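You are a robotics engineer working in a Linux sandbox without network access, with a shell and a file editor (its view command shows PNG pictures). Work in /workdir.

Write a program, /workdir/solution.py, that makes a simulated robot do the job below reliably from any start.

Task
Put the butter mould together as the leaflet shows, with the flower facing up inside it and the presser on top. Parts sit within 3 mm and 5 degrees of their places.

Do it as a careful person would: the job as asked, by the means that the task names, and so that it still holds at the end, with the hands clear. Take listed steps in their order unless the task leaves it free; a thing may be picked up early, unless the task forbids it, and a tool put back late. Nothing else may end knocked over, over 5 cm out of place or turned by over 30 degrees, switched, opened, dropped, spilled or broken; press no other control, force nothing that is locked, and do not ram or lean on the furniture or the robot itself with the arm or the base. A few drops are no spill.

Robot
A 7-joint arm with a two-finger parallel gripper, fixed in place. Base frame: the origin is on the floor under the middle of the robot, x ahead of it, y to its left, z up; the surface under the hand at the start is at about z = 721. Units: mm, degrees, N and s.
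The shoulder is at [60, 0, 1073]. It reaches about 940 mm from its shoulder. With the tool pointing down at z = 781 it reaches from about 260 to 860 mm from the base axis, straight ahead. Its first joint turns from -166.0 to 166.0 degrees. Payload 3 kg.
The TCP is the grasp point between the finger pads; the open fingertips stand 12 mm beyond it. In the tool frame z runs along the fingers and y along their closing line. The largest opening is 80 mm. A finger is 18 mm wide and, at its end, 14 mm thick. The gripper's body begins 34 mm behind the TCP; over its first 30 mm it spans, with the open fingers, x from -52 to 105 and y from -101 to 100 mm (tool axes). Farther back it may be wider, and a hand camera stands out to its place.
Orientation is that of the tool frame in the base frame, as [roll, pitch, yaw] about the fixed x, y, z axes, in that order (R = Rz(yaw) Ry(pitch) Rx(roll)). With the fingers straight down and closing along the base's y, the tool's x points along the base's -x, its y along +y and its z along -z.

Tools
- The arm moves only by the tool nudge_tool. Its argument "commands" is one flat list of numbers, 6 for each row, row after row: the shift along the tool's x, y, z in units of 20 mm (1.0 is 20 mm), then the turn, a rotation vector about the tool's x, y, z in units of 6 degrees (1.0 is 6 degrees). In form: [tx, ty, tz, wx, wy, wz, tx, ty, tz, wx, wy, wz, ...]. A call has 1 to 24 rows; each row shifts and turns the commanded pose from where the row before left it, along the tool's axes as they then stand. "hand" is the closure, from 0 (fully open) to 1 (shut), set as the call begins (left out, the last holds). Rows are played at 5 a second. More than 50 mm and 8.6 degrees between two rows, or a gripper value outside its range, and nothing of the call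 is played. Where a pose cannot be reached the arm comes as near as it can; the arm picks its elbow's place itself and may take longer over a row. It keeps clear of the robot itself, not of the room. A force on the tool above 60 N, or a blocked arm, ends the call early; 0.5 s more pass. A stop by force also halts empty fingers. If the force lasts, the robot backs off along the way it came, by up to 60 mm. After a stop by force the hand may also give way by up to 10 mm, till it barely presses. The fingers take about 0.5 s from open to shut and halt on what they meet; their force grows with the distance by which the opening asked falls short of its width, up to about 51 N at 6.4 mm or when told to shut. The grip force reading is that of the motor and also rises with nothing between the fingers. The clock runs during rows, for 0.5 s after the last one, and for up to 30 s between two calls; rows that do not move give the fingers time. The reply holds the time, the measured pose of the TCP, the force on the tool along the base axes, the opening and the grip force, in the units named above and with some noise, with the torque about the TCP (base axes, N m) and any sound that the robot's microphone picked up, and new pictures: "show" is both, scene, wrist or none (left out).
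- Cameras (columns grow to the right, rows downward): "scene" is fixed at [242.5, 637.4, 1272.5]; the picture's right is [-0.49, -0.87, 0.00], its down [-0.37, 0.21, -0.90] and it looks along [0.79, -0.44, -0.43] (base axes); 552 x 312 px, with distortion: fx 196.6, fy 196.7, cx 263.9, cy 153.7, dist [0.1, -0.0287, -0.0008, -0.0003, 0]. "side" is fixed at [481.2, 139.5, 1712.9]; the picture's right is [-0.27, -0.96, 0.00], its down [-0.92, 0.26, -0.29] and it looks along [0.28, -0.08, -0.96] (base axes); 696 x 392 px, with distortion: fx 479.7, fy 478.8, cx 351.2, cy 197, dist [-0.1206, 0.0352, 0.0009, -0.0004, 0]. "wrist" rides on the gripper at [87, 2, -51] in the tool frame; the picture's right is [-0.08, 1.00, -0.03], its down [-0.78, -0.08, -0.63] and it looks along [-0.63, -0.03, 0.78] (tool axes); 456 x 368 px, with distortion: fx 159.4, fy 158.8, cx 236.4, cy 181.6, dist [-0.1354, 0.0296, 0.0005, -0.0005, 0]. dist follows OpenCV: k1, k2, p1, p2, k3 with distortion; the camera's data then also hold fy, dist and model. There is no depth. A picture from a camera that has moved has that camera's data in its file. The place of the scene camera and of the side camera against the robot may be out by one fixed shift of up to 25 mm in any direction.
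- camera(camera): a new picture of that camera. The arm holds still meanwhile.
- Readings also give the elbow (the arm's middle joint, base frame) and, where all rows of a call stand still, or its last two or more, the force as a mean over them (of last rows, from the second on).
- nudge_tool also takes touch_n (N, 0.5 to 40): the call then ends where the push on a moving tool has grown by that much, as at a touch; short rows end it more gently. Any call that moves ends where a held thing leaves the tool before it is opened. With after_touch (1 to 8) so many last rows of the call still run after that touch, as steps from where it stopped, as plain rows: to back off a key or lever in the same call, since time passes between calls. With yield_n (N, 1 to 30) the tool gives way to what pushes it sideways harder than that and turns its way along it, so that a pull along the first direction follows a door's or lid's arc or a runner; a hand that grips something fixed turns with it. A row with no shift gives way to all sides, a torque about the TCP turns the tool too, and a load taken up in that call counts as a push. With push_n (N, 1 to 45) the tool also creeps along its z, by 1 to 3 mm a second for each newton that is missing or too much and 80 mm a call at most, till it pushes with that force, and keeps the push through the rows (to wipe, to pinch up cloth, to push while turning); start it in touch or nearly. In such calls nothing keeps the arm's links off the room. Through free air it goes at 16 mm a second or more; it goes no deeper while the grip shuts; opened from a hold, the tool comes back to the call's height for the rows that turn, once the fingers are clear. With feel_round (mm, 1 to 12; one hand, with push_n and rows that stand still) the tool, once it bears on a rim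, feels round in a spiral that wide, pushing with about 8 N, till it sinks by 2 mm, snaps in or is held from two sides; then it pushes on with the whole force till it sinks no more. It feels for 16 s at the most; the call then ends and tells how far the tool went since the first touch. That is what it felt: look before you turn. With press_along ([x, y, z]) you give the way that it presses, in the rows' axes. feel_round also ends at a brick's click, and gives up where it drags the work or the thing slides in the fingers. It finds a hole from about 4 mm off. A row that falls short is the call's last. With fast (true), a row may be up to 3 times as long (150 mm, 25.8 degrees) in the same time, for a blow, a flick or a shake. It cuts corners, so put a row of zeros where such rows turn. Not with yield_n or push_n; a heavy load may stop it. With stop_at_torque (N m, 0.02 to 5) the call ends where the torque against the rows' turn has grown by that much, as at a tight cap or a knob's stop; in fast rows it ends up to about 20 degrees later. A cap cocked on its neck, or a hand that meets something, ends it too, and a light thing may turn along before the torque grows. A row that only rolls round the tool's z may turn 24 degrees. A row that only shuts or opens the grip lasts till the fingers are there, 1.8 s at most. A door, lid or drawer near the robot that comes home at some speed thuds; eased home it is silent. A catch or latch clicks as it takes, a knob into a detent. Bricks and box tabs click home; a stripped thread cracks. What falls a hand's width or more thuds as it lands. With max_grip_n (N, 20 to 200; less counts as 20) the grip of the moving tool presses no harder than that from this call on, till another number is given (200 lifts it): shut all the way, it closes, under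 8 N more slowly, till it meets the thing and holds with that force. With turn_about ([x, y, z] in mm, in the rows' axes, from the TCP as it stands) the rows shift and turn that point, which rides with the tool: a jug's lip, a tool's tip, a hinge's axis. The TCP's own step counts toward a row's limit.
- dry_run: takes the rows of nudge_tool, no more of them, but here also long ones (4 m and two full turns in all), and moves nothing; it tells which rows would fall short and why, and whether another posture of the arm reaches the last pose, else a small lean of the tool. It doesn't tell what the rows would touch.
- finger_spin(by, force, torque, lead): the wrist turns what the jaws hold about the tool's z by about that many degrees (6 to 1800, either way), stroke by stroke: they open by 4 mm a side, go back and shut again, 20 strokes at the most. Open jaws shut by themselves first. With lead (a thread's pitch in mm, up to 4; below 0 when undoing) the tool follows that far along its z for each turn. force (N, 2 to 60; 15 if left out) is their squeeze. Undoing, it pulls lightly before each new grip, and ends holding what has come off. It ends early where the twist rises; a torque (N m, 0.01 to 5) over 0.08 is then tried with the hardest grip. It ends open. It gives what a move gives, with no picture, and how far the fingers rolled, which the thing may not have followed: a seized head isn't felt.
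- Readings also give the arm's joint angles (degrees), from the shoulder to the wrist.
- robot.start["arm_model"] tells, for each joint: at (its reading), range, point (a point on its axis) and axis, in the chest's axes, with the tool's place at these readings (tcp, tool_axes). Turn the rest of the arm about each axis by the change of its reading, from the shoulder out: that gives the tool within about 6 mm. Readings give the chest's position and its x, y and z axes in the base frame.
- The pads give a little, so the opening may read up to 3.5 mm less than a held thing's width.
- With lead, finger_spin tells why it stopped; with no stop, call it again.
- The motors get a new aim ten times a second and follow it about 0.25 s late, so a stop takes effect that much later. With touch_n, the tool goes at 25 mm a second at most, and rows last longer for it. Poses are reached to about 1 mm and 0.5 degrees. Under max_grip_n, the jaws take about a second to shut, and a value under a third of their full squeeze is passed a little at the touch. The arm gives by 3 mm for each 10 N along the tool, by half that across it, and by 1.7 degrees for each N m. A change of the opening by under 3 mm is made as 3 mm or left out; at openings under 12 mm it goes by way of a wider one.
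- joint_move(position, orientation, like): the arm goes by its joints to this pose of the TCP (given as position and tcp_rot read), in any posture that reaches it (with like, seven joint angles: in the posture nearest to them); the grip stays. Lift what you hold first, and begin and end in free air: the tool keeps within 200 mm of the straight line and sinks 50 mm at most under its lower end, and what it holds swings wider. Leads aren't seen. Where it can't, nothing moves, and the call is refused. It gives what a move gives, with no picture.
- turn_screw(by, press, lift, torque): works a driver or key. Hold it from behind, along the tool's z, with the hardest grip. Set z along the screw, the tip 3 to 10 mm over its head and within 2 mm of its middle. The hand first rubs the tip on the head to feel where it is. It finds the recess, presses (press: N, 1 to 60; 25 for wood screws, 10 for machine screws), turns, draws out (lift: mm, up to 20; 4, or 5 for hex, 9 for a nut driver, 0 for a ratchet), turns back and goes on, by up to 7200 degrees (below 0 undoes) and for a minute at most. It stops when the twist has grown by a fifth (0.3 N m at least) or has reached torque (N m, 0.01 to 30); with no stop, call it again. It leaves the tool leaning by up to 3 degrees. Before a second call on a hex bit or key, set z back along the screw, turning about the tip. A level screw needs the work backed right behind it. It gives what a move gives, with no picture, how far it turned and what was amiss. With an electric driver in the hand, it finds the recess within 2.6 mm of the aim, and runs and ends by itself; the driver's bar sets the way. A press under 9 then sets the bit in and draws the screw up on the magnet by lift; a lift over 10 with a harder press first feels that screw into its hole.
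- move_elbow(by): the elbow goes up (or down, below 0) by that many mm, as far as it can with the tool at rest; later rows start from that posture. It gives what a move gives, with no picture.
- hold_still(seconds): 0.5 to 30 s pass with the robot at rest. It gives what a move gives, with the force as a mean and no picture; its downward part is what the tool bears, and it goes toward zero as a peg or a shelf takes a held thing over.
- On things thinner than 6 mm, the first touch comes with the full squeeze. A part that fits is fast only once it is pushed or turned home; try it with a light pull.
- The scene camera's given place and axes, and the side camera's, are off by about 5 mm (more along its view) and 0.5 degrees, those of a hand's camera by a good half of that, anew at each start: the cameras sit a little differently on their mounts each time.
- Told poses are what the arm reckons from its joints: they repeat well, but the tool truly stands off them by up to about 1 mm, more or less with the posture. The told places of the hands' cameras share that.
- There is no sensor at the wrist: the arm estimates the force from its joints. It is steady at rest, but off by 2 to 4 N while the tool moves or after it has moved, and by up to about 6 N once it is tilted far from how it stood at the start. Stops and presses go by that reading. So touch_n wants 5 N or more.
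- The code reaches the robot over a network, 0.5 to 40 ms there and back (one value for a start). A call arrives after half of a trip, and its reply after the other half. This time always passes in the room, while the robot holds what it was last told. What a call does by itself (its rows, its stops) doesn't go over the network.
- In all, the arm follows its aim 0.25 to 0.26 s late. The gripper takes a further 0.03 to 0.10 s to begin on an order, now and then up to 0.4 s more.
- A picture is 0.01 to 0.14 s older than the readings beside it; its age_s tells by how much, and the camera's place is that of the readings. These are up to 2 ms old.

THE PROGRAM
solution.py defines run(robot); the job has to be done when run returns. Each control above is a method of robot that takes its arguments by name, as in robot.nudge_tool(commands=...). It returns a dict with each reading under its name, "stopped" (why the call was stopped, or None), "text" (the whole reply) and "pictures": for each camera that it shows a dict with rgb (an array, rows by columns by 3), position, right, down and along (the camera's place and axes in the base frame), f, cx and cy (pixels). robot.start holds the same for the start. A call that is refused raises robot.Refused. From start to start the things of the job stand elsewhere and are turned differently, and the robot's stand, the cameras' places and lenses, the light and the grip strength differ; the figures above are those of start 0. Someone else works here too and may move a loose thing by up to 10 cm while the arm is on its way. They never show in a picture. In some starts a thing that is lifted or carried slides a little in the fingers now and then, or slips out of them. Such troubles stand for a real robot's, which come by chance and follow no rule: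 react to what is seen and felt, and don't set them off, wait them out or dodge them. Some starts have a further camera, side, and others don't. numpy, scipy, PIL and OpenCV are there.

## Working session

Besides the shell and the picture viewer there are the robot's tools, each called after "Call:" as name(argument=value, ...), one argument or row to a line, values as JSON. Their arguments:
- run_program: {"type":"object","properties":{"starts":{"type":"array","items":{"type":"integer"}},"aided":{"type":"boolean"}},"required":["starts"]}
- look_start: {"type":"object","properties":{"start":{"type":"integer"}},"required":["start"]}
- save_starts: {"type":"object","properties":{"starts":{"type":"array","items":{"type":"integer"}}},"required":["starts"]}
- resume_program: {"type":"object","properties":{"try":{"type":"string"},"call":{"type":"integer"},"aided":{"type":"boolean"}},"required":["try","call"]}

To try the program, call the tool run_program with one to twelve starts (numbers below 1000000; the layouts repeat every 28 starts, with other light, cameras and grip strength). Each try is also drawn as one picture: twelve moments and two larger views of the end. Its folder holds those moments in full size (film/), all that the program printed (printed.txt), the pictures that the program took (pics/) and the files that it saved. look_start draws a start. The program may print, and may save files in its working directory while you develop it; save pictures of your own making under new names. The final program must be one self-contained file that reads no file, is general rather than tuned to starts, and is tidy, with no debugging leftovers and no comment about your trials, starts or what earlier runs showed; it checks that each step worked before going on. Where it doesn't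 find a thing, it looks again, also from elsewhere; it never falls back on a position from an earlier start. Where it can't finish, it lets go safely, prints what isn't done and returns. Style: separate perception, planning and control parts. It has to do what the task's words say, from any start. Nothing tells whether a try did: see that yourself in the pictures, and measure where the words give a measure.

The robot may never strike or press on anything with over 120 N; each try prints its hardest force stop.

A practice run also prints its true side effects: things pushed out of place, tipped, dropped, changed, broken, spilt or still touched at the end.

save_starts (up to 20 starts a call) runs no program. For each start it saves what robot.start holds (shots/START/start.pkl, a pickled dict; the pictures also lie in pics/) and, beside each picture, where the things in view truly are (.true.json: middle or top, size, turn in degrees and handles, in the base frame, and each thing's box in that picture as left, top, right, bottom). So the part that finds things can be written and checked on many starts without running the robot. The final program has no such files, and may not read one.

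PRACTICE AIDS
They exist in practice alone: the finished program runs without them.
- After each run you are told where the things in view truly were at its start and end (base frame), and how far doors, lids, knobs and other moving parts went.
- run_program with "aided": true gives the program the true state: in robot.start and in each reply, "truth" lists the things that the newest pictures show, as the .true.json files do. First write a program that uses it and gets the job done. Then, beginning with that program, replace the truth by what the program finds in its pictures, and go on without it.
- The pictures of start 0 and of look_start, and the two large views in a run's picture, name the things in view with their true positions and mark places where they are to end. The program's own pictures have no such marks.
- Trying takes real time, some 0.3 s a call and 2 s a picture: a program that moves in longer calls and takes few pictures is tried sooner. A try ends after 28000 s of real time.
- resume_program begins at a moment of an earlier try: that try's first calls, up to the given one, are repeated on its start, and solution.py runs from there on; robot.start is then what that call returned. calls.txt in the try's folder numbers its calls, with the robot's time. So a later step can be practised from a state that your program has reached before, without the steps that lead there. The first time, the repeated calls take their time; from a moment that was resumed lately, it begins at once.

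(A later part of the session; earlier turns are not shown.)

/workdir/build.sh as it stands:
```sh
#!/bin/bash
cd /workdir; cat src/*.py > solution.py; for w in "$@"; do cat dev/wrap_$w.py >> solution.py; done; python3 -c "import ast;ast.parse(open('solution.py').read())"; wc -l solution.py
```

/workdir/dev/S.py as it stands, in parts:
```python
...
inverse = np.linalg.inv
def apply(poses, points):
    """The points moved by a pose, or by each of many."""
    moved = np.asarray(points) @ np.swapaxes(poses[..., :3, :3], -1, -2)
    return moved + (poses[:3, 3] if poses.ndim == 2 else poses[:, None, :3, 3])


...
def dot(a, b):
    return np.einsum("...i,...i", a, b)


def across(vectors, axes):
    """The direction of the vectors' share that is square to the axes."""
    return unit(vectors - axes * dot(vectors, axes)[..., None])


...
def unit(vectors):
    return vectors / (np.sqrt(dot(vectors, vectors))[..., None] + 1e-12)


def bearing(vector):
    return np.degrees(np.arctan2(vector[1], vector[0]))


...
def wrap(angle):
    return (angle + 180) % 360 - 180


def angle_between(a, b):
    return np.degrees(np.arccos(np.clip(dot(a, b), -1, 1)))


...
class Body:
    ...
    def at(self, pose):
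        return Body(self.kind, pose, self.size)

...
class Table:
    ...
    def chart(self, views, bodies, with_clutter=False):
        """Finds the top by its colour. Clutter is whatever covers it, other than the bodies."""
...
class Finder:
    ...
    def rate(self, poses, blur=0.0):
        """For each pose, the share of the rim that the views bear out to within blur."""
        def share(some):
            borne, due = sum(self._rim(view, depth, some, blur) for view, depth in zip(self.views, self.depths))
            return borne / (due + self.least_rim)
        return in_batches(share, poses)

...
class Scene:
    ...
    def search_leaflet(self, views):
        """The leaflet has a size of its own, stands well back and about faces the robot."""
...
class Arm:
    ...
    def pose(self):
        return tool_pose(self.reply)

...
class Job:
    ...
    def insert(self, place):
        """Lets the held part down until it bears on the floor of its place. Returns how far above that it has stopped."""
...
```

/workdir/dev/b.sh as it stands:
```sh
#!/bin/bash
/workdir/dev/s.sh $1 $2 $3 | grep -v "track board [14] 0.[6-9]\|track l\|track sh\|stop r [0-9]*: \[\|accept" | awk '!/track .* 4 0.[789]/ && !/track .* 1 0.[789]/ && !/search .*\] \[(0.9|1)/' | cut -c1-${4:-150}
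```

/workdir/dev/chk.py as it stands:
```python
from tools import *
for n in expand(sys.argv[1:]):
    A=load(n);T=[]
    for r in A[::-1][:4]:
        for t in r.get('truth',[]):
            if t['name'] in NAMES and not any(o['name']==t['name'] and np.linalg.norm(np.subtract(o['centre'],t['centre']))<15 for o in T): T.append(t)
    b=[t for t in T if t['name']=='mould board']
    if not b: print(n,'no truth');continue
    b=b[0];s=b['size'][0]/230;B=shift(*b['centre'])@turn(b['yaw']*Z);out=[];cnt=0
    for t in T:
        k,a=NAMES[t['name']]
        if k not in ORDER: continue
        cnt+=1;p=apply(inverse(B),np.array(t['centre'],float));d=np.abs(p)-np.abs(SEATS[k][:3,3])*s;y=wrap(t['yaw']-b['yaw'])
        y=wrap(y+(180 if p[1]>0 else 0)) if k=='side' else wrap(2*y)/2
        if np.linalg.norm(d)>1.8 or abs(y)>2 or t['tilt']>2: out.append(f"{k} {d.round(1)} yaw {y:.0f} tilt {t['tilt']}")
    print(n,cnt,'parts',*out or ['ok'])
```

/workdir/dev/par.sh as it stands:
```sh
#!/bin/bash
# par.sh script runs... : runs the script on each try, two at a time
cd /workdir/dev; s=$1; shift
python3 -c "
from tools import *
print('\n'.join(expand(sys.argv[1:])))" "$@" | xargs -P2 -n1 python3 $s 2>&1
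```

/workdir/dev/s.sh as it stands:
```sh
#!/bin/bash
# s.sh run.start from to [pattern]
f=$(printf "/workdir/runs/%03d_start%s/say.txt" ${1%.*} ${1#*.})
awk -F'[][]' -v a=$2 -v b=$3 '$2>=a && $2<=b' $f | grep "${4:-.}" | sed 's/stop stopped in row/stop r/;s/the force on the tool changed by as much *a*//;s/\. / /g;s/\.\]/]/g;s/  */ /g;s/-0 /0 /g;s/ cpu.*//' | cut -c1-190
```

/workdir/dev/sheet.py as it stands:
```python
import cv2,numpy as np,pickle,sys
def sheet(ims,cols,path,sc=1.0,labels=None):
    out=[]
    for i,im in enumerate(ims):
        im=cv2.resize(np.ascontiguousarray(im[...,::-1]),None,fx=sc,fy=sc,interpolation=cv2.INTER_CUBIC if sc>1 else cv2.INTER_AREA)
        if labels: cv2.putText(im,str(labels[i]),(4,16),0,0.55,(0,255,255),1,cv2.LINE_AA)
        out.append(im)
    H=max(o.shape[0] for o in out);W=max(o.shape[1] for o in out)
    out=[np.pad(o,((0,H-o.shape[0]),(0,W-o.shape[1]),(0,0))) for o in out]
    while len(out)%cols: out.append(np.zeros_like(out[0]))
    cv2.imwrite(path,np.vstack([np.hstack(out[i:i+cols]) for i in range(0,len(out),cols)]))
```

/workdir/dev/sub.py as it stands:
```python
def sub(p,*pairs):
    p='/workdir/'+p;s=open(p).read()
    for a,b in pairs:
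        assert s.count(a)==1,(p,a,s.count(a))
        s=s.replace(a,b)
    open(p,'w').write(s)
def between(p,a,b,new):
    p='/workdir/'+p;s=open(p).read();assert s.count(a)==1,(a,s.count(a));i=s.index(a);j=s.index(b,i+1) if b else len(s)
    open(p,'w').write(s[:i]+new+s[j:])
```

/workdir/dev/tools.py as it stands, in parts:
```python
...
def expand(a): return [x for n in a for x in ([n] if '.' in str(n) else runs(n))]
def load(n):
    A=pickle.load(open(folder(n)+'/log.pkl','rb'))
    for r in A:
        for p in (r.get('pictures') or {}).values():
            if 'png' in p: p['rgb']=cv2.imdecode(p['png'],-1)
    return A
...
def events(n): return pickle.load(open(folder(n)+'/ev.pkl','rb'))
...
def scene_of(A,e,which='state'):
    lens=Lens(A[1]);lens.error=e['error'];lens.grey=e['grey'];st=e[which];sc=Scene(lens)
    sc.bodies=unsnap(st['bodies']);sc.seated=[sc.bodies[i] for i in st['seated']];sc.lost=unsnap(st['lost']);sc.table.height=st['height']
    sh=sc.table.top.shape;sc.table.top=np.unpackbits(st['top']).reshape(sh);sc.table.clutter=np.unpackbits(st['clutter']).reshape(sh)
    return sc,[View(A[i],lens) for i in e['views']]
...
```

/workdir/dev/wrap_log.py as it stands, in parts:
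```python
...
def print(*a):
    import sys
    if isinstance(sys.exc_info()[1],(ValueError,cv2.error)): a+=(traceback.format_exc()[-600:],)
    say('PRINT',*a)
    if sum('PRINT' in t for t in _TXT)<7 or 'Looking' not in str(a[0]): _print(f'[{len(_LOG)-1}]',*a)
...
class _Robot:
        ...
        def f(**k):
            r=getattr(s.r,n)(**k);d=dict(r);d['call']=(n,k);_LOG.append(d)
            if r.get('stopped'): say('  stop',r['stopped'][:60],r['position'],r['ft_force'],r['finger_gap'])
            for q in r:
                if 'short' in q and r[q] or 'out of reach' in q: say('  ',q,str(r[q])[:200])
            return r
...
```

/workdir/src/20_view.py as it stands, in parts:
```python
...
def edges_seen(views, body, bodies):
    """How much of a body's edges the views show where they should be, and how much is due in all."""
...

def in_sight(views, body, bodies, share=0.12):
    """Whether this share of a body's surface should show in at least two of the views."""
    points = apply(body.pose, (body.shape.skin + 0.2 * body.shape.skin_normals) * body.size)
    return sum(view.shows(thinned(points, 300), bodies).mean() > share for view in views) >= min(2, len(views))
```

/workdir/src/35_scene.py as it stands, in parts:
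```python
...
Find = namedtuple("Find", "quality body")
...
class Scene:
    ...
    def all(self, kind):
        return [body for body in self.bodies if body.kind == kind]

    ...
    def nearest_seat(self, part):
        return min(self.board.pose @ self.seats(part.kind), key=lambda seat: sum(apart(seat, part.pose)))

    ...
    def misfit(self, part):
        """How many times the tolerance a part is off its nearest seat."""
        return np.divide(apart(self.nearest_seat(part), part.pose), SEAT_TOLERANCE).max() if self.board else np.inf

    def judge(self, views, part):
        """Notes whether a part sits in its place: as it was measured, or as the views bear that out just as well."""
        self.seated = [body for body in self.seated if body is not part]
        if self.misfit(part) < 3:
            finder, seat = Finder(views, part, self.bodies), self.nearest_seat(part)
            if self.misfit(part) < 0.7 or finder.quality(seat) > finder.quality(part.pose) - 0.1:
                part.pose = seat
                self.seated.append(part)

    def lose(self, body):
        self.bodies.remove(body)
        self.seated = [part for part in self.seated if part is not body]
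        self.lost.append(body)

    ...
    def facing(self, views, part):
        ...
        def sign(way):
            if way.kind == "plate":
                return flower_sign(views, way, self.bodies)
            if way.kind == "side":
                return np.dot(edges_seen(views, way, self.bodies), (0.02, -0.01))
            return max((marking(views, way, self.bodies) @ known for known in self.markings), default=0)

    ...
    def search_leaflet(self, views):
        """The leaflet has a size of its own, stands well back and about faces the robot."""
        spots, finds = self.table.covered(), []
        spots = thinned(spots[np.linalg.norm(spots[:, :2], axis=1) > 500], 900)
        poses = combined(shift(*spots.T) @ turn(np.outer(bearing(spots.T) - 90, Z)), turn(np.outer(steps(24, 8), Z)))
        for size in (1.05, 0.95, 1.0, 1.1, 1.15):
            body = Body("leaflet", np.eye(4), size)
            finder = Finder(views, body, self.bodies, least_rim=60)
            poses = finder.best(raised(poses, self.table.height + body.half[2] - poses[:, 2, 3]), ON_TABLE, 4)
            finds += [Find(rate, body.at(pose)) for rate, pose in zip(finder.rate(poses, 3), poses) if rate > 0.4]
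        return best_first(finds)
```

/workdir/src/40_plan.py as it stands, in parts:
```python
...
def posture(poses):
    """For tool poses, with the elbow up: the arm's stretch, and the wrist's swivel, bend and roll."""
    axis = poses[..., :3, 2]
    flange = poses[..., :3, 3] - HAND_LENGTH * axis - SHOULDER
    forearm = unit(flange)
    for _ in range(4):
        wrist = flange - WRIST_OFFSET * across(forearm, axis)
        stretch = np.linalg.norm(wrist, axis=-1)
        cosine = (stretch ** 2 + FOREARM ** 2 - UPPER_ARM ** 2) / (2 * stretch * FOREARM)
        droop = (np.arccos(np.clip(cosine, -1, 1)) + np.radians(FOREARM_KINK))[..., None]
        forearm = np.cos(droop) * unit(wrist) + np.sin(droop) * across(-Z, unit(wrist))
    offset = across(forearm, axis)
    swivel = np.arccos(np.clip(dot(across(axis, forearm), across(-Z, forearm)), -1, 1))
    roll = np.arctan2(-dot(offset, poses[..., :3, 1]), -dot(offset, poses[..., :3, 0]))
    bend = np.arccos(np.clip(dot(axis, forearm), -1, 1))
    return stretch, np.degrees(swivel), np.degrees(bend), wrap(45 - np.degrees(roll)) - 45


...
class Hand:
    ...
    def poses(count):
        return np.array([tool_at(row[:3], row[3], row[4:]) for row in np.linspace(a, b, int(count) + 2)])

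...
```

```bash
cd /workdir && python3 - <<'E'
import sys;sys.path.insert(0,'dev')
from sub import *
sub('src/40_plan.py',
('''        forearm = np.cos(droop) * unit(wrist) + np.sin(droop) * across(-Z, unit(wrist))
    offset = across(forearm, axis)
    swivel = np.arccos(np.clip(dot(across(axis, forearm), across(-Z, forearm)), -1, 1))
    roll = np.arctan2(-dot(offset, poses[..., :3, 1]), -dot(offset, poses[..., :3, 0]))
    bend = np.arccos(np.clip(dot(axis, forearm), -1, 1))
    return stretch, np.degrees(swivel), np.degrees(bend), wrap(45 - np.degrees(roll)) - 45
''','''        forearm = np.cos(droop) * unit(wrist) + np.sin(droop) * across(-Z, unit(wrist))
    offset = across(forearm, axis)
    swivel = angle_between(across(axis, forearm), across(-wrist, forearm))
    roll = np.arctan2(-dot(offset, poses[..., :3, 1]), -dot(offset, poses[..., :3, 0]))
    return stretch, swivel, angle_between(axis, forearm), wrap(45 - np.degrees(roll)) - 45
'''))
sub('src/20_view.py',
('''def in_sight(''','''def support(views, body, bodies):
    """By how much the edges that the views bear out outweigh those that they don't."""
    seen, due = edges_seen(views, body, bodies)
    return 2 * seen - due


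def in_sight('''))
between('src/35_scene.py','    def judge(','    def lose(','''    def judge(self, views, part):
        """Notes whether a part sits in its place: as it was measured, or as the views bear that out about as well."""
        likely = part in self.seated or self.misfit(part) < 3
        self.seated = [body for body in self.seated if body is not part]
        if likely:
            others, seat = [body for body in self.bodies if body is not part], self.nearest_seat(part)
            if self.misfit(part) < 0.7 or support(views, part.at(seat), others) > support(views, part, others) - 60:
                part.pose = seat
                self.seated.append(part)

''')
sub('src/35_scene.py',("np.dot(edges_seen(views, way, self.bodies), (0.02, -0.01))","support(views, way, self.bodies) / 100"))
E
cd dev; cat leaf.py; cat > lf2.py <<'E'
from tools import *
for n in expand(sys.argv[1:]):
    A,E=load(n),events(n);e=[e for e in E if e['what']=='survey'][0];sc,V=scene_of(A,e)
    t=[t for r in A for t in r.get('truth',[]) if 'leaflet' in t['name']]
    if t and sc.all('leaflet'):
        b=sc.all('leaflet')[0];print(n,apply(inverse(b.pose),np.array(t[0]['centre'],float)).round(),b.size,round(wrap(t[0]['yaw']-bearing(b.pose[:3,0]))),t[0]['size'],sc.lens.focal[0])
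    else: print(n,len(t),sc.all('leaflet'))
E
python3 lf2.py 11 12 13 14
```

```text
from tools import *
for n in expand(sys.argv[1:]):
    A,E=load(n),events(n);e=[e for e in E if e['what']=='survey']
    if not e: continue
    e=dict(e[0])
    if 'state' in e: sc,V=scene_of(A,e)
    else:
        _,B,err,grey,td=pickle.load(open(f'/tmp/det_{n}.pkl','rb'));e['error']=err;e['grey']=grey;V,_=restore(A,e);sc=Scene(V[0].lens);sc.bodies=unsnap(B);sc.table.height=td['height']
    sc.table.chart(V[:3],[]);sc.bodies=[sc.board]
    b=sc.search_leaflet(V[:6]);t=[o for o in true_things(A) if o[0]=='leaflet']
    c=t[0][1] if t else b.middle
    print(n,b and (b.middle-c).round(),b and b.size,'best',max(q for q,_ in sc.found[1:]).round(2),'wrong',max([q for q,x in sc.found[1:] if np.linalg.norm(x.middle-c)>80],default=0),flush=True)
11.20 [-1. -4. -4.] 1.05 0 [407.0, 187.0, 257.0] 176.8
11.21 72 []
11.22 [-0. -7. -5.] 1.0 -1 [389.0, 178.0, 246.0] 160.0
11.24 [27. 10. 14.] 1.0 0 [448.0, 205.0, 283.0] 171.1
12.21 [ 7. -0.  0.] 1.05 1 [423.0, 194.0, 267.0] 257.2
12.25 [ 1. -4. -3.] 1.1 1 [429.0, 197.0, 271.0] 165.9
13.21 [ 5. -8. -6.] 1.1 1 [423.0, 194.0, 267.0] 257.2
13.24 [29.  7. 14.] 1.0 0 [448.0, 205.0, 283.0] 171.1
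13.26 [ 2.  0. -2.] 1.1 -1 [435.0, 199.0, 275.0] 172.2
13.27 [-0. -2. -2.] 1.05 1 [418.0, 192.0, 264.0] 168.9
14.28 [ 1. -5. -4.] 1.05 -1 [409.0, 188.0, 258.0] 188.5
14.29 [ 2. -3. -5.] 1.1 -1 [426.0, 195.0, 269.0] 158.1
14.31 [31.  8. 14.] 0.95 -1 [427.0, 196.0, 270.0] 186.4
14.32 [-1. -1. -3.] 1.15 0 [450.0, 207.0, 285.0] 146.1
14.42 [-0.  0. -3.] 1.0 -1 [391.0, 179.0, 247.0] 167.3
14.51 [ 1. -2. -1.] 1.0 1 [397.0, 182.0, 251.0] 176.2
```

```bash
cd /workdir/dev && cat > lf3.py <<'E'
from tools import *
for n in expand(sys.argv[1:]):
    A,E=load(n),events(n);e=[e for e in E if e['what']=='survey'][0];sc,V=scene_of(A,e)
    t=[t for r in A for t in r.get('truth',[]) if 'leaflet' in t['name']]
    if not t: continue
    sc.bodies=[sc.board];sc.table.chart(V,sc.bodies)
    F=sc.search_leaflet(V[:6]);seen=set();o=[]
    for q,b in F:
        if b.size not in seen: seen.add(b.size);o.append('%.2f:%.2f(%.0f)'%(b.size,q,np.linalg.norm(b.middle-t[0]['centre'])))
    print(n,'%.2f'%(t[0]['size'][0]/400),*o)
E
./par.sh lf3.py 10 13 14
```

```text
10.2 1.03 1.05:0.68(3) 0.95:0.57(27) 1.00:0.57(12) 1.10:0.57(16) 1.15:0.54(26)
10.6 1.01 1.05:0.60(12) 1.00:0.59(2) 1.10:0.54(24) 0.95:0.54(14) 1.15:0.54(36)
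10.9 1.03 1.05:0.67(5) 1.00:0.60(9) 1.10:0.58(18) 0.95:0.57(21) 1.15:0.57(30)
10.10 0.97 1.00:0.58(7) 0.95:0.53(3) 1.05:0.51(18) 1.15:0.49(43) 1.10:0.49(31)
10.15 1.01 1.05:0.55(9) 1.00:0.55(2) 0.95:0.51(18) 1.15:0.50(34) 1.10:0.50(20)
10.12 1.14 1.15:0.62(4) 1.00:0.54(39) 1.10:0.54(14) 1.05:0.53(27) 0.95:0.53(51)
13.21 1.06 1.05:0.45(7) 1.10:0.45(11) 1.15:0.43(21) 0.95:0.42(31) 1.00:0.40(18)
13.24 1.12 1.00:0.58(33) 1.15:0.58(8) 0.95:0.55(45) 1.05:0.54(21) 1.10:0.52(7)
13.26 1.09 1.10:0.60(2) 1.05:0.57(14) 0.95:0.55(40) 1.00:0.54(24) 1.15:0.52(14)
13.27 1.04 1.05:0.63(2) 1.10:0.55(13) 1.00:0.53(15) 0.95:0.52(27) 1.15:0.51(26)
14.28 1.02 1.05:0.58(7) 1.00:0.50(7) 0.95:0.50(20) 1.10:0.47(17) 1.15:0.47(29)
14.29 1.06 1.10:0.64(5) 1.05:0.60(4) 1.00:0.56(21) 0.95:0.56(35) 1.15:0.54(17)
14.31 1.07 0.95:0.55(36) 1.00:0.55(24) 1.05:0.55(5) 1.10:0.55(9) 1.15:0.48(23)
14.32 1.12 1.15:0.66(5) 1.10:0.56(9) 1.00:0.55(35) 1.05:0.55(24) 0.95:0.54(48)
14.42 0.98 1.00:0.65(4) 1.05:0.55(17) 0.95:0.55(9) 1.10:0.53(27) 1.15:0.52(42)
14.51 0.99 1.00:0.62(2) 1.05:0.56(15) 1.10:0.55(28) 0.95:0.54(10) 1.15:0.51(40)
```

```bash
cd /workdir && python3 - <<'E'
import sys;sys.path.insert(0,'dev')
from sub import *
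sub('src/35_scene.py',
('''stands well back and about faces the robot."""''','''stands well back and about faces the robot. In doubt it counts as large."""'''),
("Find(rate, body.at(pose)) for rate, pose in zip(finder.rate(poses, 3), poses) if rate > 0.4]","Find(rate + size / 4, body.at(pose)) for rate, pose in zip(finder.rate(poses, 3), poses) if rate > 0.3]"))
E
ls runs/014_start31; ./build.sh log; dev/b.sh 14.51 20 45; dev/b.sh 14.51 110 160;  dev/b.sh 14.31 136 150
```

```text
calls.txt
ev.pkl
film
film.png
log.pkl
pics
printed.txt
say.txt
solution.py
1879 solution.py
[20] stop r 2: the held thing left the tool; the commande [685.2, 398.3, 775.9] [0.0, 0.9, -1.8] 0.00
[22] let go plate [-2.4 36.8 27.1 0.2 0.2 2.2] [ 26 40 10 106 -19 36 -60]
[22] PRINT Looking again: the plate has slipped out of the fingers.
[27] UPDATE todo 8 missing []
[28] MOVE plate [714 407 727] up [0 0 1] grip [0 0 6] [0 1 0] lean 0 0 open 68 [695 0 53 -86] [519 0 27 -72] to board [ 0 0 1]
[32] PRINT Looking again: something is in the way to the plate.
[37] track plate 4 0.15 [-11.9 -15.6 0 0 0 0.7]
[37] search presser [734 229 760] [0 0 1] [0.89]
[37] UPDATE todo 8 missing []
[38] MOVE plate [761 376 727] up [0 0 1] grip [-15 0 10] [ 0.01 -1 -0.07] lean 11 11 open 68 [708 12 55 -81] [522 21 31 87] to board [ 0 0 1]
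[110] let go yoke [127.4 44 46.7 -0.1 1.4 43.1] [ 17 10 10 140 -14 43 -21]
[110] PRINT Looking again: the yoke has slipped out of the fingers.
[115] UPDATE todo 4 missing []
[116] MOVE end [564 293 770] up [0 0 1] grip [ 0 0 15] [0 1 0] lean 0 0 open 30 [502 0 28 10] [499 0 28 13] to board [ 0 0 1]
[127] let go end [ 0.6 -0.1 0.1 0 0 0.2] [ 36 33 -6 119 7 28 8]
[130] MOVE yoke [432 94 740] up [0 0 1] grip [-5 0 23] [ 0 -1 0] lean 20 20 open 34 [355 52 25 -29] [611 8 65 18] to board [0 0 1]
[131] track yoke 1 0.68 [ 0.5 -1.3 0 0 0 0.5]
[133] track yoke 1 0.68 [-1.1 0.4 0 0 0 -0.3]
[154] PRINT Looking again: the yoke doesn't go in.
[159] search presser [735 229 760] [0 0 1] [0.89]
[159] UPDATE todo 4 missing []
[160] MOVE yoke [-1 0 23] up [ 0.1 0 -1 ] grip [-2 0 23] [0 -1 -0] lean 0 8 open 34 [ 511 0 42 -170] [438 1 27 4] to None [0 0 1]
[136] NOMOVE yoke [541 -21 734] [0 1 0]
[143] track yoke 1 0.27 [-2.8 -0.1 -5.3 0 18.6 0 ]
[143] PRINT Looking again: the yoke is not where it was.
[148] UPDATE todo 2 missing []
[149] MOVE yoke [540 -68 734] up [ 0 1 -0] grip [-2 9 8] [0 0 -1] lean 15 75 open 44 [511 27 14 -50] [332 15 78 1] to None [-1 0 0]
```

Call:
run_program(
  starts=[30,33,34,35,36,37,38,39,40,41,43,44],
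  aided=true,
)

```text
start 30: the program ran to its end; ended at 397 s after 158 calls; force stops 0; side effects: none; picture: runs/015_start30/film.png
truly, at the start (base frame, mm): mould board middle [665.0, 139.0, 735.0], turned -80.0 degrees; mould side middle [729.0, 334.0, 761.0], turned -167.0 degrees; mould end middle [835.0, -54.0, 757.0], turned 91.0 degrees; mould yoke middle [827.0, 212.0, 745.0], turned 167.0 degrees; mould side middle [717.0, 388.0, 761.0], turned 13.0 degrees; mould end middle [836.0, -110.0, 757.0], turned 91.0 degrees; mould yoke middle [687.0, -36.0, 745.0], turned -176.0 degrees; flower plate middle [889.0, 164.0, 733.0], turned 111.0 degrees; butter presser middle [820.0, 65.0, 763.0], turned 84.0 degrees
truly, at the end (base frame, mm): mould board middle [591.0, 120.0, 735.0], turned -80.0 degrees; mould side middle [620.0, 125.0, 767.0], turned 100.0 degrees; mould end middle [583.0, 170.0, 771.0], turned -80.0 degrees; mould yoke middle [603.0, 52.0, 791.0], turned -80.0 degrees; mould side middle [563.0, 115.0, 767.0], turned -81.0 degrees; mould end middle [600.0, 70.0, 771.0], turned -80.0 degrees; mould yoke middle [579.0, 189.0, 791.0], turned 100.0 degrees; flower plate middle [591.0, 120.0, 753.0], turned -81.0 degrees; butter presser middle [592.0, 120.0, 798.0], turned -80.0 degrees; short drying stand middle [836.0, -82.0, 733.0], turned -89.0 degrees; long drying stand middle [723.0, 361.0, 733.0], turned 13.0 degrees
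[40] Looking again: the board is not where it was.
[136] Looking again: the presser has slipped out of the fingers.
calls 159 cpu 57

start 33: the program ran to its end; ended at 316 s after 132 calls; force stops 0; side effects: none; picture: runs/015_start33/film.png
truly, at the start (base frame, mm): mould board middle [559.0, -49.0, 724.0], turned 166.0 degrees; mould side middle [581.0, 167.0, 750.0], turned 180.0 degrees; mould end middle [752.0, -163.0, 746.0], turned 78.0 degrees; mould yoke middle [773.0, 44.0, 733.0], turned -81.0 degrees; mould side middle [581.0, 224.0, 750.0], turned 0.0 degrees; mould end middle [739.0, -218.0, 746.0], turned 78.0 degrees; mould yoke middle [823.0, -173.0, 733.0], turned 8.0 degrees; flower plate middle [778.0, 303.0, 721.0], turned -156.0 degrees; butter presser middle [730.0, -350.0, 752.0], turned -139.0 degrees
truly, at the end (base frame, mm): mould board middle [559.0, -50.0, 724.0], turned 166.0 degrees; mould side middle [567.0, -22.0, 756.0], turned 166.0 degrees; mould end middle [610.0, -63.0, 761.0], turned 166.0 degrees; mould yoke middle [629.0, -68.0, 781.0], turned -14.0 degrees; mould side middle [552.0, -79.0, 756.0], turned -14.0 degrees; mould end middle [508.0, -37.0, 761.0], turned 166.0 degrees; mould yoke middle [490.0, -32.0, 781.0], turned -14.0 degrees; flower plate middle [560.0, -51.0, 742.0], turned -14.0 degrees; butter presser middle [560.0, -51.0, 789.0], turned -14.0 degrees; short drying stand middle [745.0, -191.0, 722.0], turned -102.0 degrees; long drying stand middle [581.0, 195.0, 722.0], turned 0.0 degrees; butter mould leaflet middle [985.0, -52.0, 838.0], turned -90.0 degrees; stoneware butter crock middle [671.0, -536.0, 763.0], turned -86.0 degrees
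[19] Looking again: the plate has slipped out of the fingers.
calls 133 cpu 56

start 34: the program ran to its end; ended at 313 s after 123 calls; force stops 0; side effects: none; picture: runs/015_start34/film.png
truly, at the start (base frame, mm): mould board middle [555.0, 349.0, 740.0], turned -158.0 degrees; mould side middle [609.0, 541.0, 767.0], turned -137.0 degrees; mould end middle [816.0, 214.0, 762.0], turned 69.0 degrees; mould yoke middle [589.0, 222.0, 749.0], turned -92.0 degrees; mould side middle [569.0, 584.0, 767.0], turned 43.0 degrees; mould end middle [796.0, 159.0, 762.0], turned 69.0 degrees; mould yoke middle [530.0, 156.0, 749.0], turned 84.0 degrees; flower plate middle [827.0, 426.0, 737.0], turned -108.0 degrees; butter presser middle [753.0, 326.0, 769.0], turned 86.0 degrees; long drying stand middle [589.0, 562.0, 738.0], turned 43.0 degrees
truly, at the end (base frame, mm): mould board middle [556.0, 348.0, 740.0], turned -158.0 degrees; mould side middle [568.0, 319.0, 773.0], turned 22.0 degrees; mould end middle [506.0, 326.0, 778.0], turned 22.0 degrees; mould yoke middle [488.0, 320.0, 799.0], turned 22.0 degrees; mould side middle [544.0, 376.0, 773.0], turned -157.0 degrees; mould end middle [606.0, 368.0, 778.0], turned 23.0 degrees; mould yoke middle [624.0, 376.0, 799.0], turned 23.0 degrees; flower plate middle [557.0, 348.0, 758.0], turned 23.0 degrees; butter presser middle [556.0, 347.0, 806.0], turned -158.0 degrees; short drying stand middle [806.0, 187.0, 738.0], turned -111.0 degrees; long drying stand middle [589.0, 562.0, 738.0], turned 43.0 degrees; butter mould leaflet middle [999.0, 282.0, 856.0], turned -97.0 degrees
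calls 124 cpu 47

start 35: the program ran to its end; ended at 349 s after 142 calls; force stops 0; side effects: none; picture: runs/015_start35/film.png
truly, at the start (base frame, mm): mould board middle [502.0, 413.0, 734.0], turned -31.0 degrees; mould side middle [419.0, 661.0, 760.0], turned -111.0 degrees; mould end middle [749.0, 447.0, 755.0], turned 115.0 degrees; mould yoke middle [661.0, 171.0, 743.0], turned 153.0 degrees; mould side middle [367.0, 681.0, 760.0], turned 69.0 degrees; mould end middle [772.0, 397.0, 755.0], turned 116.0 degrees; mould yoke middle [464.0, 204.0, 743.0], turned -154.0 degrees; flower plate middle [548.0, 594.0, 731.0], turned -57.0 degrees; butter presser middle [654.0, 511.0, 761.0], turned 55.0 degrees; long drying stand middle [393.0, 671.0, 732.0], turned 69.0 degrees
truly, at the end (base frame, mm): mould board middle [502.0, 413.0, 734.0], turned -31.0 degrees; mould side middle [486.0, 388.0, 765.0], turned -31.0 degrees; mould end middle [545.0, 386.0, 770.0], turned -31.0 degrees; mould yoke middle [561.0, 377.0, 789.0], turned 149.0 degrees; mould side middle [516.0, 437.0, 765.0], turned 149.0 degrees; mould end middle [458.0, 439.0, 770.0], turned -31.0 degrees; mould yoke middle [442.0, 449.0, 789.0], turned 149.0 degrees; flower plate middle [502.0, 413.0, 751.0], turned -31.0 degrees; butter presser middle [502.0, 413.0, 797.0], turned 149.0 degrees; short drying stand middle [761.0, 422.0, 732.0], turned -65.0 degrees; long drying stand middle [392.0, 671.0, 732.0], turned 69.0 degrees; butter mould leaflet middle [751.0, 705.0, 867.0], turned -52.0 degrees
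[113] Looking again: the presser doesn't seem to sit right.
[133] Looking again: the presser doesn't seem to sit right.
calls 143 cpu 56

start 36: the program ran to its end; ended at 318 s after 126 calls; force stops 0; side effects: none; picture: runs/015_start36/film.png
truly, at the start (base frame, mm): mould board middle [474.0, 382.0, 739.0], turned -80.0 degrees; mould side middle [471.0, 626.0, 767.0], turned -138.0 degrees; mould end middle [731.0, 360.0, 762.0], turned 152.0 degrees; mould yoke middle [791.0, 154.0, 749.0], turned -49.0 degrees; mould side middle [432.0, 669.0, 767.0], turned 42.0 degrees; mould end middle [782.0, 332.0, 762.0], turned 152.0 degrees; mould yoke middle [717.0, 201.0, 749.0], turned 110.0 degrees; flower plate middle [627.0, 591.0, 736.0], turned 65.0 degrees; butter presser middle [763.0, 519.0, 769.0], turned 91.0 degrees; long drying stand middle [451.0, 647.0, 737.0], turned 42.0 degrees
truly, at the end (base frame, mm): mould board middle [475.0, 383.0, 739.0], turned -80.0 degrees; mould side middle [505.0, 388.0, 772.0], turned 100.0 degrees; mould end middle [466.0, 436.0, 777.0], turned -80.0 degrees; mould yoke middle [487.0, 310.0, 798.0], turned 100.0 degrees; mould side middle [445.0, 377.0, 772.0], turned -80.0 degrees; mould end middle [483.0, 330.0, 777.0], turned -80.0 degrees; mould yoke middle [462.0, 455.0, 798.0], turned -80.0 degrees; flower plate middle [475.0, 382.0, 758.0], turned 100.0 degrees; butter presser middle [476.0, 383.0, 806.0], turned -80.0 degrees; short drying stand middle [755.0, 346.0, 737.0], turned -28.0 degrees; long drying stand middle [451.0, 647.0, 737.0], turned 42.0 degrees; butter mould leaflet middle [837.0, 681.0, 863.0], turned -49.0 degrees
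[104] Looking again: the presser is not where it was.
calls 127 cpu 51

start 37: the program ran to its end; ended at 286 s after 119 calls; force stops 0; side effects: none; picture: runs/015_start37/film.png
truly, at the start (base frame, mm): mould board middle [497.0, 539.0, 738.0], turned 2.0 degrees; mould side middle [400.0, 661.0, 766.0], turned -147.0 degrees; mould end middle [685.0, 494.0, 761.0], turned 115.0 degrees; mould yoke middle [570.0, 325.0, 748.0], turned 173.0 degrees; mould side middle [367.0, 711.0, 766.0], turned 33.0 degrees; mould end middle [710.0, 440.0, 761.0], turned 115.0 degrees; mould yoke middle [799.0, 305.0, 748.0], turned 61.0 degrees; flower plate middle [224.0, 751.0, 735.0], turned -20.0 degrees; butter presser middle [576.0, 208.0, 768.0], turned 40.0 degrees
truly, at the end (base frame, mm): mould board middle [498.0, 539.0, 738.0], turned 2.0 degrees; mould side middle [496.0, 570.0, 772.0], turned -178.0 degrees; mould end middle [552.0, 541.0, 777.0], turned 2.0 degrees; mould yoke middle [423.0, 536.0, 798.0], turned -178.0 degrees; mould side middle [499.0, 508.0, 772.0], turned 2.0 degrees; mould end middle [443.0, 537.0, 777.0], turned 2.0 degrees; mould yoke middle [572.0, 542.0, 798.0], turned -178.0 degrees; flower plate middle [498.0, 540.0, 757.0], turned -178.0 degrees; butter presser middle [497.0, 539.0, 806.0], turned -178.0 degrees; long drying stand middle [384.0, 686.0, 736.0], turned 33.0 degrees; short drying stand middle [697.0, 467.0, 736.0], turned -65.0 degrees; butter mould leaflet middle [718.0, 809.0, 857.0], turned -49.0 degrees
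calls 120 cpu 45

start 38: the program ran to its end; ended at 261 s after 112 calls; force stops 0; side effects: none; picture: runs/015_start38/film.png
truly, at the start (base frame, mm): mould board middle [570.0, 112.0, 733.0], turned -170.0 degrees; mould side middle [617.0, 307.0, 760.0], turned -177.0 degrees; mould end middle [754.0, -37.0, 755.0], turned 114.0 degrees; mould yoke middle [587.0, -53.0, 742.0], turned -174.0 degrees; mould side middle [614.0, 365.0, 760.0], turned 3.0 degrees; mould end middle [777.0, -90.0, 755.0], turned 114.0 degrees; mould yoke middle [836.0, 34.0, 742.0], turned -167.0 degrees; flower plate middle [756.0, 180.0, 730.0], turned -135.0 degrees; butter presser middle [755.0, 77.0, 762.0], turned -178.0 degrees
truly, at the end (base frame, mm): mould board middle [570.0, 113.0, 733.0], turned -170.0 degrees; mould side middle [564.0, 143.0, 765.0], turned -170.0 degrees; mould end middle [622.0, 124.0, 770.0], turned -170.0 degrees; mould yoke middle [641.0, 127.0, 790.0], turned -169.0 degrees; mould side middle [575.0, 84.0, 765.0], turned 10.0 degrees; mould end middle [517.0, 104.0, 770.0], turned -169.0 degrees; mould yoke middle [498.0, 101.0, 790.0], turned -169.0 degrees; flower plate middle [570.0, 114.0, 751.0], turned -170.0 degrees; butter presser middle [571.0, 114.0, 798.0], turned -170.0 degrees; long drying stand middle [615.0, 336.0, 731.0], turned 3.0 degrees; short drying stand middle [765.0, -64.0, 731.0], turned -66.0 degrees; butter mould leaflet middle [969.0, 181.0, 845.0], turned -90.0 degrees
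calls 113 cpu 47

start 39: the program ran to its end; ended at 270 s after 114 calls; force stops 0; side effects: none; picture: runs/015_start39/film.png
truly, at the start (base frame, mm): mould board middle [570.0, 167.0, 732.0], turned 116.0 degrees; mould side middle [673.0, 385.0, 759.0], turned 173.0 degrees; mould end middle [681.0, -17.0, 754.0], turned 121.0 degrees; mould yoke middle [734.0, 270.0, 742.0], turned 137.0 degrees; mould side middle [680.0, 443.0, 759.0], turned -7.0 degrees; mould end middle [712.0, -67.0, 754.0], turned 121.0 degrees; mould yoke middle [559.0, -102.0, 742.0], turned 47.0 degrees; flower plate middle [829.0, 254.0, 729.0], turned -105.0 degrees; butter presser middle [771.0, 72.0, 761.0], turned -35.0 degrees
truly, at the end (base frame, mm): mould board middle [570.0, 166.0, 732.0], turned 115.0 degrees; mould side middle [597.0, 179.0, 765.0], turned 115.0 degrees; mould end middle [592.0, 118.0, 770.0], turned 115.0 degrees; mould yoke middle [538.0, 232.0, 790.0], turned -65.0 degrees; mould side middle [542.0, 153.0, 765.0], turned -64.0 degrees; mould end middle [546.0, 215.0, 770.0], turned 115.0 degrees; mould yoke middle [601.0, 100.0, 790.0], turned 116.0 degrees; flower plate middle [569.0, 166.0, 750.0], turned -65.0 degrees; butter presser middle [570.0, 167.0, 798.0], turned -65.0 degrees; short drying stand middle [696.0, -42.0, 730.0], turned -59.0 degrees; long drying stand middle [677.0, 412.0, 730.0], turned -8.0 degrees; butter mould leaflet middle [986.0, 172.0, 858.0], turned -88.0 degrees
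calls 115 cpu 46

start 40: the program ran to its end; ended at 384 s after 169 calls; force stops 0; side effects: none; picture: runs/015_start40/film.png
truly, at the start (base frame, mm): mould board middle [646.0, 24.0, 737.0], turned -131.0 degrees; mould side middle [658.0, 195.0, 763.0], turned 170.0 degrees; mould end middle [826.0, -118.0, 758.0], turned 117.0 degrees; mould yoke middle [866.0, -285.0, 746.0], turned 0.0 degrees; mould side middle [668.0, 251.0, 763.0], turned -10.0 degrees; mould end middle [852.0, -168.0, 758.0], turned 117.0 degrees; mould yoke middle [562.0, -248.0, 746.0], turned 31.0 degrees; flower plate middle [886.0, 135.0, 734.0], turned -62.0 degrees; butter presser middle [809.0, 46.0, 765.0], turned 48.0 degrees; long drying stand middle [663.0, 223.0, 735.0], turned -10.0 degrees; short drying stand middle [839.0, -143.0, 735.0], turned -63.0 degrees
truly, at the end (base frame, mm): mould board middle [645.0, 24.0, 737.0], turned -131.0 degrees; mould side middle [667.0, 5.0, 769.0], turned 49.0 degrees; mould end middle [678.0, 64.0, 773.0], turned -130.0 degrees; mould yoke middle [599.0, -30.0, 793.0], turned -130.0 degrees; mould side middle [623.0, 44.0, 769.0], turned -131.0 degrees; mould end middle [611.0, -15.0, 773.0], turned -130.0 degrees; mould yoke middle [691.0, 78.0, 793.0], turned 50.0 degrees; flower plate middle [644.0, 24.0, 755.0], turned -131.0 degrees; butter presser middle [645.0, 25.0, 801.0], turned 49.0 degrees; long drying stand middle [664.0, 223.0, 735.0], turned -10.0 degrees; short drying stand middle [839.0, -143.0, 735.0], turned -63.0 degrees
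[105] Looking again: the yoke doesn't go in.
calls 170 cpu 55

start 41: the program ran to its end; ended at 279 s after 113 calls; force stops 0; side effects: none; picture: runs/015_start41/film.png
truly, at the start (base frame, mm): mould board middle [585.0, 44.0, 722.0], turned 16.0 degrees; mould side middle [726.0, 190.0, 749.0], turned 173.0 degrees; mould end middle [778.0, -21.0, 744.0], turned -100.0 degrees; mould yoke middle [500.0, -186.0, 731.0], turned -91.0 degrees; mould side middle [733.0, 248.0, 749.0], turned -7.0 degrees; mould end middle [789.0, 35.0, 744.0], turned -100.0 degrees; mould yoke middle [589.0, -262.0, 731.0], turned 168.0 degrees; flower plate middle [779.0, -281.0, 719.0], turned -108.0 degrees; butter presser middle [699.0, -214.0, 751.0], turned -115.0 degrees
truly, at the end (base frame, mm): mould board middle [585.0, 44.0, 722.0], turned 16.0 degrees; mould side middle [594.0, 15.0, 754.0], turned 16.0 degrees; mould end middle [636.0, 58.0, 759.0], turned -164.0 degrees; mould yoke middle [655.0, 64.0, 779.0], turned -164.0 degrees; mould side middle [577.0, 73.0, 754.0], turned -164.0 degrees; mould end middle [535.0, 29.0, 759.0], turned 16.0 degrees; mould yoke middle [516.0, 23.0, 779.0], turned -164.0 degrees; flower plate middle [585.0, 44.0, 740.0], turned 16.0 degrees; butter presser middle [585.0, 44.0, 787.0], turned -164.0 degrees; short drying stand middle [784.0, 7.0, 720.0], turned 80.0 degrees; long drying stand middle [729.0, 219.0, 720.0], turned -7.0 degrees; butter mould leaflet middle [1012.0, 41.0, 847.0], turned -93.0 degrees
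calls 114 cpu 46

start 43: the program ran to its end; ended at 324 s after 131 calls; force stops 0; side effects: none; picture: runs/015_start43/film.png
truly, at the start (base frame, mm): mould board middle [619.0, 149.0, 726.0], turned 164.0 degrees; mould side middle [607.0, 325.0, 753.0], turned 177.0 degrees; mould end middle [772.0, -2.0, 748.0], turned 92.0 degrees; mould yoke middle [687.0, -38.0, 735.0], turned 168.0 degrees; mould side middle [609.0, 384.0, 753.0], turned -3.0 degrees; mould end middle [774.0, -60.0, 748.0], turned 92.0 degrees; mould yoke middle [578.0, -18.0, 735.0], turned 109.0 degrees; flower plate middle [791.0, 359.0, 723.0], turned -96.0 degrees; butter presser middle [793.0, 149.0, 755.0], turned -120.0 degrees
truly, at the end (base frame, mm): mould board middle [619.0, 150.0, 726.0], turned 164.0 degrees; mould side middle [628.0, 179.0, 759.0], turned 163.0 degrees; mould end middle [671.0, 135.0, 764.0], turned 163.0 degrees; mould yoke middle [690.0, 129.0, 784.0], turned 164.0 degrees; mould side middle [611.0, 121.0, 759.0], turned -16.0 degrees; mould end middle [568.0, 165.0, 764.0], turned 164.0 degrees; mould yoke middle [550.0, 171.0, 784.0], turned 164.0 degrees; flower plate middle [619.0, 151.0, 744.0], turned -16.0 degrees; butter presser middle [620.0, 150.0, 792.0], turned -17.0 degrees; short drying stand middle [773.0, -30.0, 724.0], turned -88.0 degrees; long drying stand middle [608.0, 354.0, 724.0], turned -3.0 degrees; butter mould leaflet middle [996.0, 82.0, 843.0], turned -93.0 degrees
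[110] Looking again: the presser is not where it was.
calls 132 cpu 56

start 44: the program ran to its end; ended at 275 s after 115 calls; force stops 0; side effects: none; picture: runs/015_start44/film.png
truly, at the start (base frame, mm): mould board middle [561.0, 140.0, 725.0], turned -24.0 degrees; mould side middle [618.0, 317.0, 753.0], turned 168.0 degrees; mould end middle [765.0, -21.0, 748.0], turned 115.0 degrees; mould yoke middle [626.0, -175.0, 735.0], turned 21.0 degrees; mould side middle [630.0, 375.0, 753.0], turned -12.0 degrees; mould end middle [790.0, -75.0, 748.0], turned 115.0 degrees; mould yoke middle [667.0, -66.0, 735.0], turned -139.0 degrees; flower plate middle [798.0, 131.0, 722.0], turned -11.0 degrees; butter presser middle [493.0, -35.0, 755.0], turned 7.0 degrees; short drying stand middle [778.0, -48.0, 723.0], turned -65.0 degrees; long drying stand middle [624.0, 346.0, 723.0], turned -12.0 degrees
truly, at the end (base frame, mm): mould board middle [561.0, 141.0, 725.0], turned -24.0 degrees; mould side middle [574.0, 170.0, 759.0], turned 156.0 degrees; mould end middle [612.0, 119.0, 763.0], turned 156.0 degrees; mould yoke middle [630.0, 111.0, 784.0], turned -24.0 degrees; mould side middle [549.0, 113.0, 759.0], turned -24.0 degrees; mould end middle [511.0, 164.0, 763.0], turned 156.0 degrees; mould yoke middle [494.0, 172.0, 784.0], turned -24.0 degrees; flower plate middle [562.0, 142.0, 744.0], turned 156.0 degrees; butter presser middle [562.0, 140.0, 792.0], turned -25.0 degrees; short drying stand middle [778.0, -48.0, 723.0], turned -65.0 degrees; long drying stand middle [624.0, 346.0, 723.0], turned -12.0 degrees; butter mould leaflet middle [984.0, 154.0, 848.0], turned -85.0 degrees
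calls 116 cpu 45
```

```bash
cd /workdir && python3 dev/chk.py 15; dev/b.sh 15.35 103 140 | sed 's/ open .* to / to /'; echo; dev/s.sh 15.40 76 135 | grep -v "track.* 4 0.[89]\|track board" | sed 's/ open .* to / to /'
```

```text
15.30 8 parts ok
15.33 8 parts ok
15.34 8 parts end [ 0.8  1.7 -0.2] yaw 0 tilt 0
15.35 8 parts ok
15.36 8 parts ok
15.37 8 parts ok
15.38 8 parts end [ 0.   1.8 -0.6] yaw 0 tilt 0
15.39 8 parts ok
15.40 8 parts ok
15.41 8 parts ok
15.43 8 parts ok
15.44 8 parts ok
[111] let go presser [ 0.4 -0.7 -0.3 0.2 -0.1 -0.1] [ 80 40 -39 112 44 44 59]
[113] PRINT Looking again: the presser doesn't seem to sit right.
[118] track plate 4 0.52 [0 -0.1 0 0 0 0 ]
[118] search presser [500 414 797] [ 0.02 -0.01 1 ] [0.87]
[118] UPDATE todo 1 missing []
[119] MOVE presser [500 414 797] up [ 0 0 1] grip [ 0 0 22] [1 0 0] lean 1 0 to board [0 0 1]
[129] track board 1 0.58 [-0.1 0.1 0 0 0 0 ]
[131] let go presser [-0.4 0 2.9 0 -0.4 0.1] [ 67 34 -24 114 24 36 -31]
[133] PRINT Looking again: the presser doesn't seem to sit right.
[138] UPDATE todo 0 missing []

[77] stop r 24: [610.7, -14.3, 787.3] [0.6, 1.7, 1.2] 9.30
[77] let go end [-0.6 0.2 -0.6 -0.2 -0.1 0.2] [ 1 33 -5 116 16 44 -156]
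[79] track end 1 0.84 [-1.3 -0.1 0 0 0 -0.9]
[80] MOVE yoke [ 562 -248 746] up [ 0 0 1] grip [ 0 0 21] [ 0 -1 0] lean 0 0 to board [0 0 1]
[81] track yoke 1 0.84 [ 0.6 -0.3 0 0 0 -0.4]
[83] track yoke 1 0.66 [-0.2 -0.2 0 0 0 0.1]
[90] stop r 5: [691.5, 78.4, 827.4] [0.9, 2.6, -1.4] 12.20
[93] stop r 9: [692.7, 78.2, 819.4] [1.3, -2.1, -2.3] 12.20
[96] stop r 7: [690.3, 79.2, 825.0] [-1.3, 2.4, -2.5] 12.20
[99] stop r 6: [691.0, 79.9, 826.1] [0.0, -1.7, -0.9] 12.20
[102] stop r 6: [690.0, 81.1, 825.3] [0.5, -0.5, -2.5] 12.20
[105] stop r 6: [692.4, 77.5, 825.5] [0.4, -0.3, -0.2] 12.20
[105] PRINT Looking again: the yoke doesn't go in.
[110] UPDATE todo 3 missing []
[111] MOVE yoke [ 3 0 19] up [-0.2 0 -1 ] grip [ 2 0 19] [ 0 -1 -0] lean 0 14 to None [0 0 1]
[115] let go yoke [ 87.4 -262.3 -48.1 -0.2 -0.3 -59.6] [ -16 34 -19 123 42 39 -149]
[117] track yoke 1 0.85 [ 0.5 0.2 0 0 0 0.2]
[118] MOVE yoke [ 495 -286 746] up [0 0 1] grip [ 2 0 22] [ 0 -1 -0] lean 10 10 to board [0 0 1]
[119] track yoke 1 0.89 [-0.2 0.1 0 0 0 -0.1]
[121] track yoke 1 0.64 [ 0.5 -0.5 0 0 0 0.7]
[127] stop r 9: [692.5, 77.6, 814.5] [-0.2, 1.1, 0.4] 12.20
[127] let go yoke [ 0.3 0.2 -0.2 0.2 0 0 ] [ 11 39 -6 100 16 49 -145]
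[129] track yoke 1 0.86 [ 0.1 -0.2 -0.2 -0.1 0.1 0.3]
[130] MOVE yoke [ 866 -285 746] up [0 0 1] grip [27 1 10] [-0.06 0.97 -0.23] lean 20 20 to None [0 0 1]
[131] track yoke 1 0.89 [-0.4 0.3 0 0 0 0.1]
[133] track yoke 1 0.85 [-0.1 0.4 0 0 0 -0.1]
```

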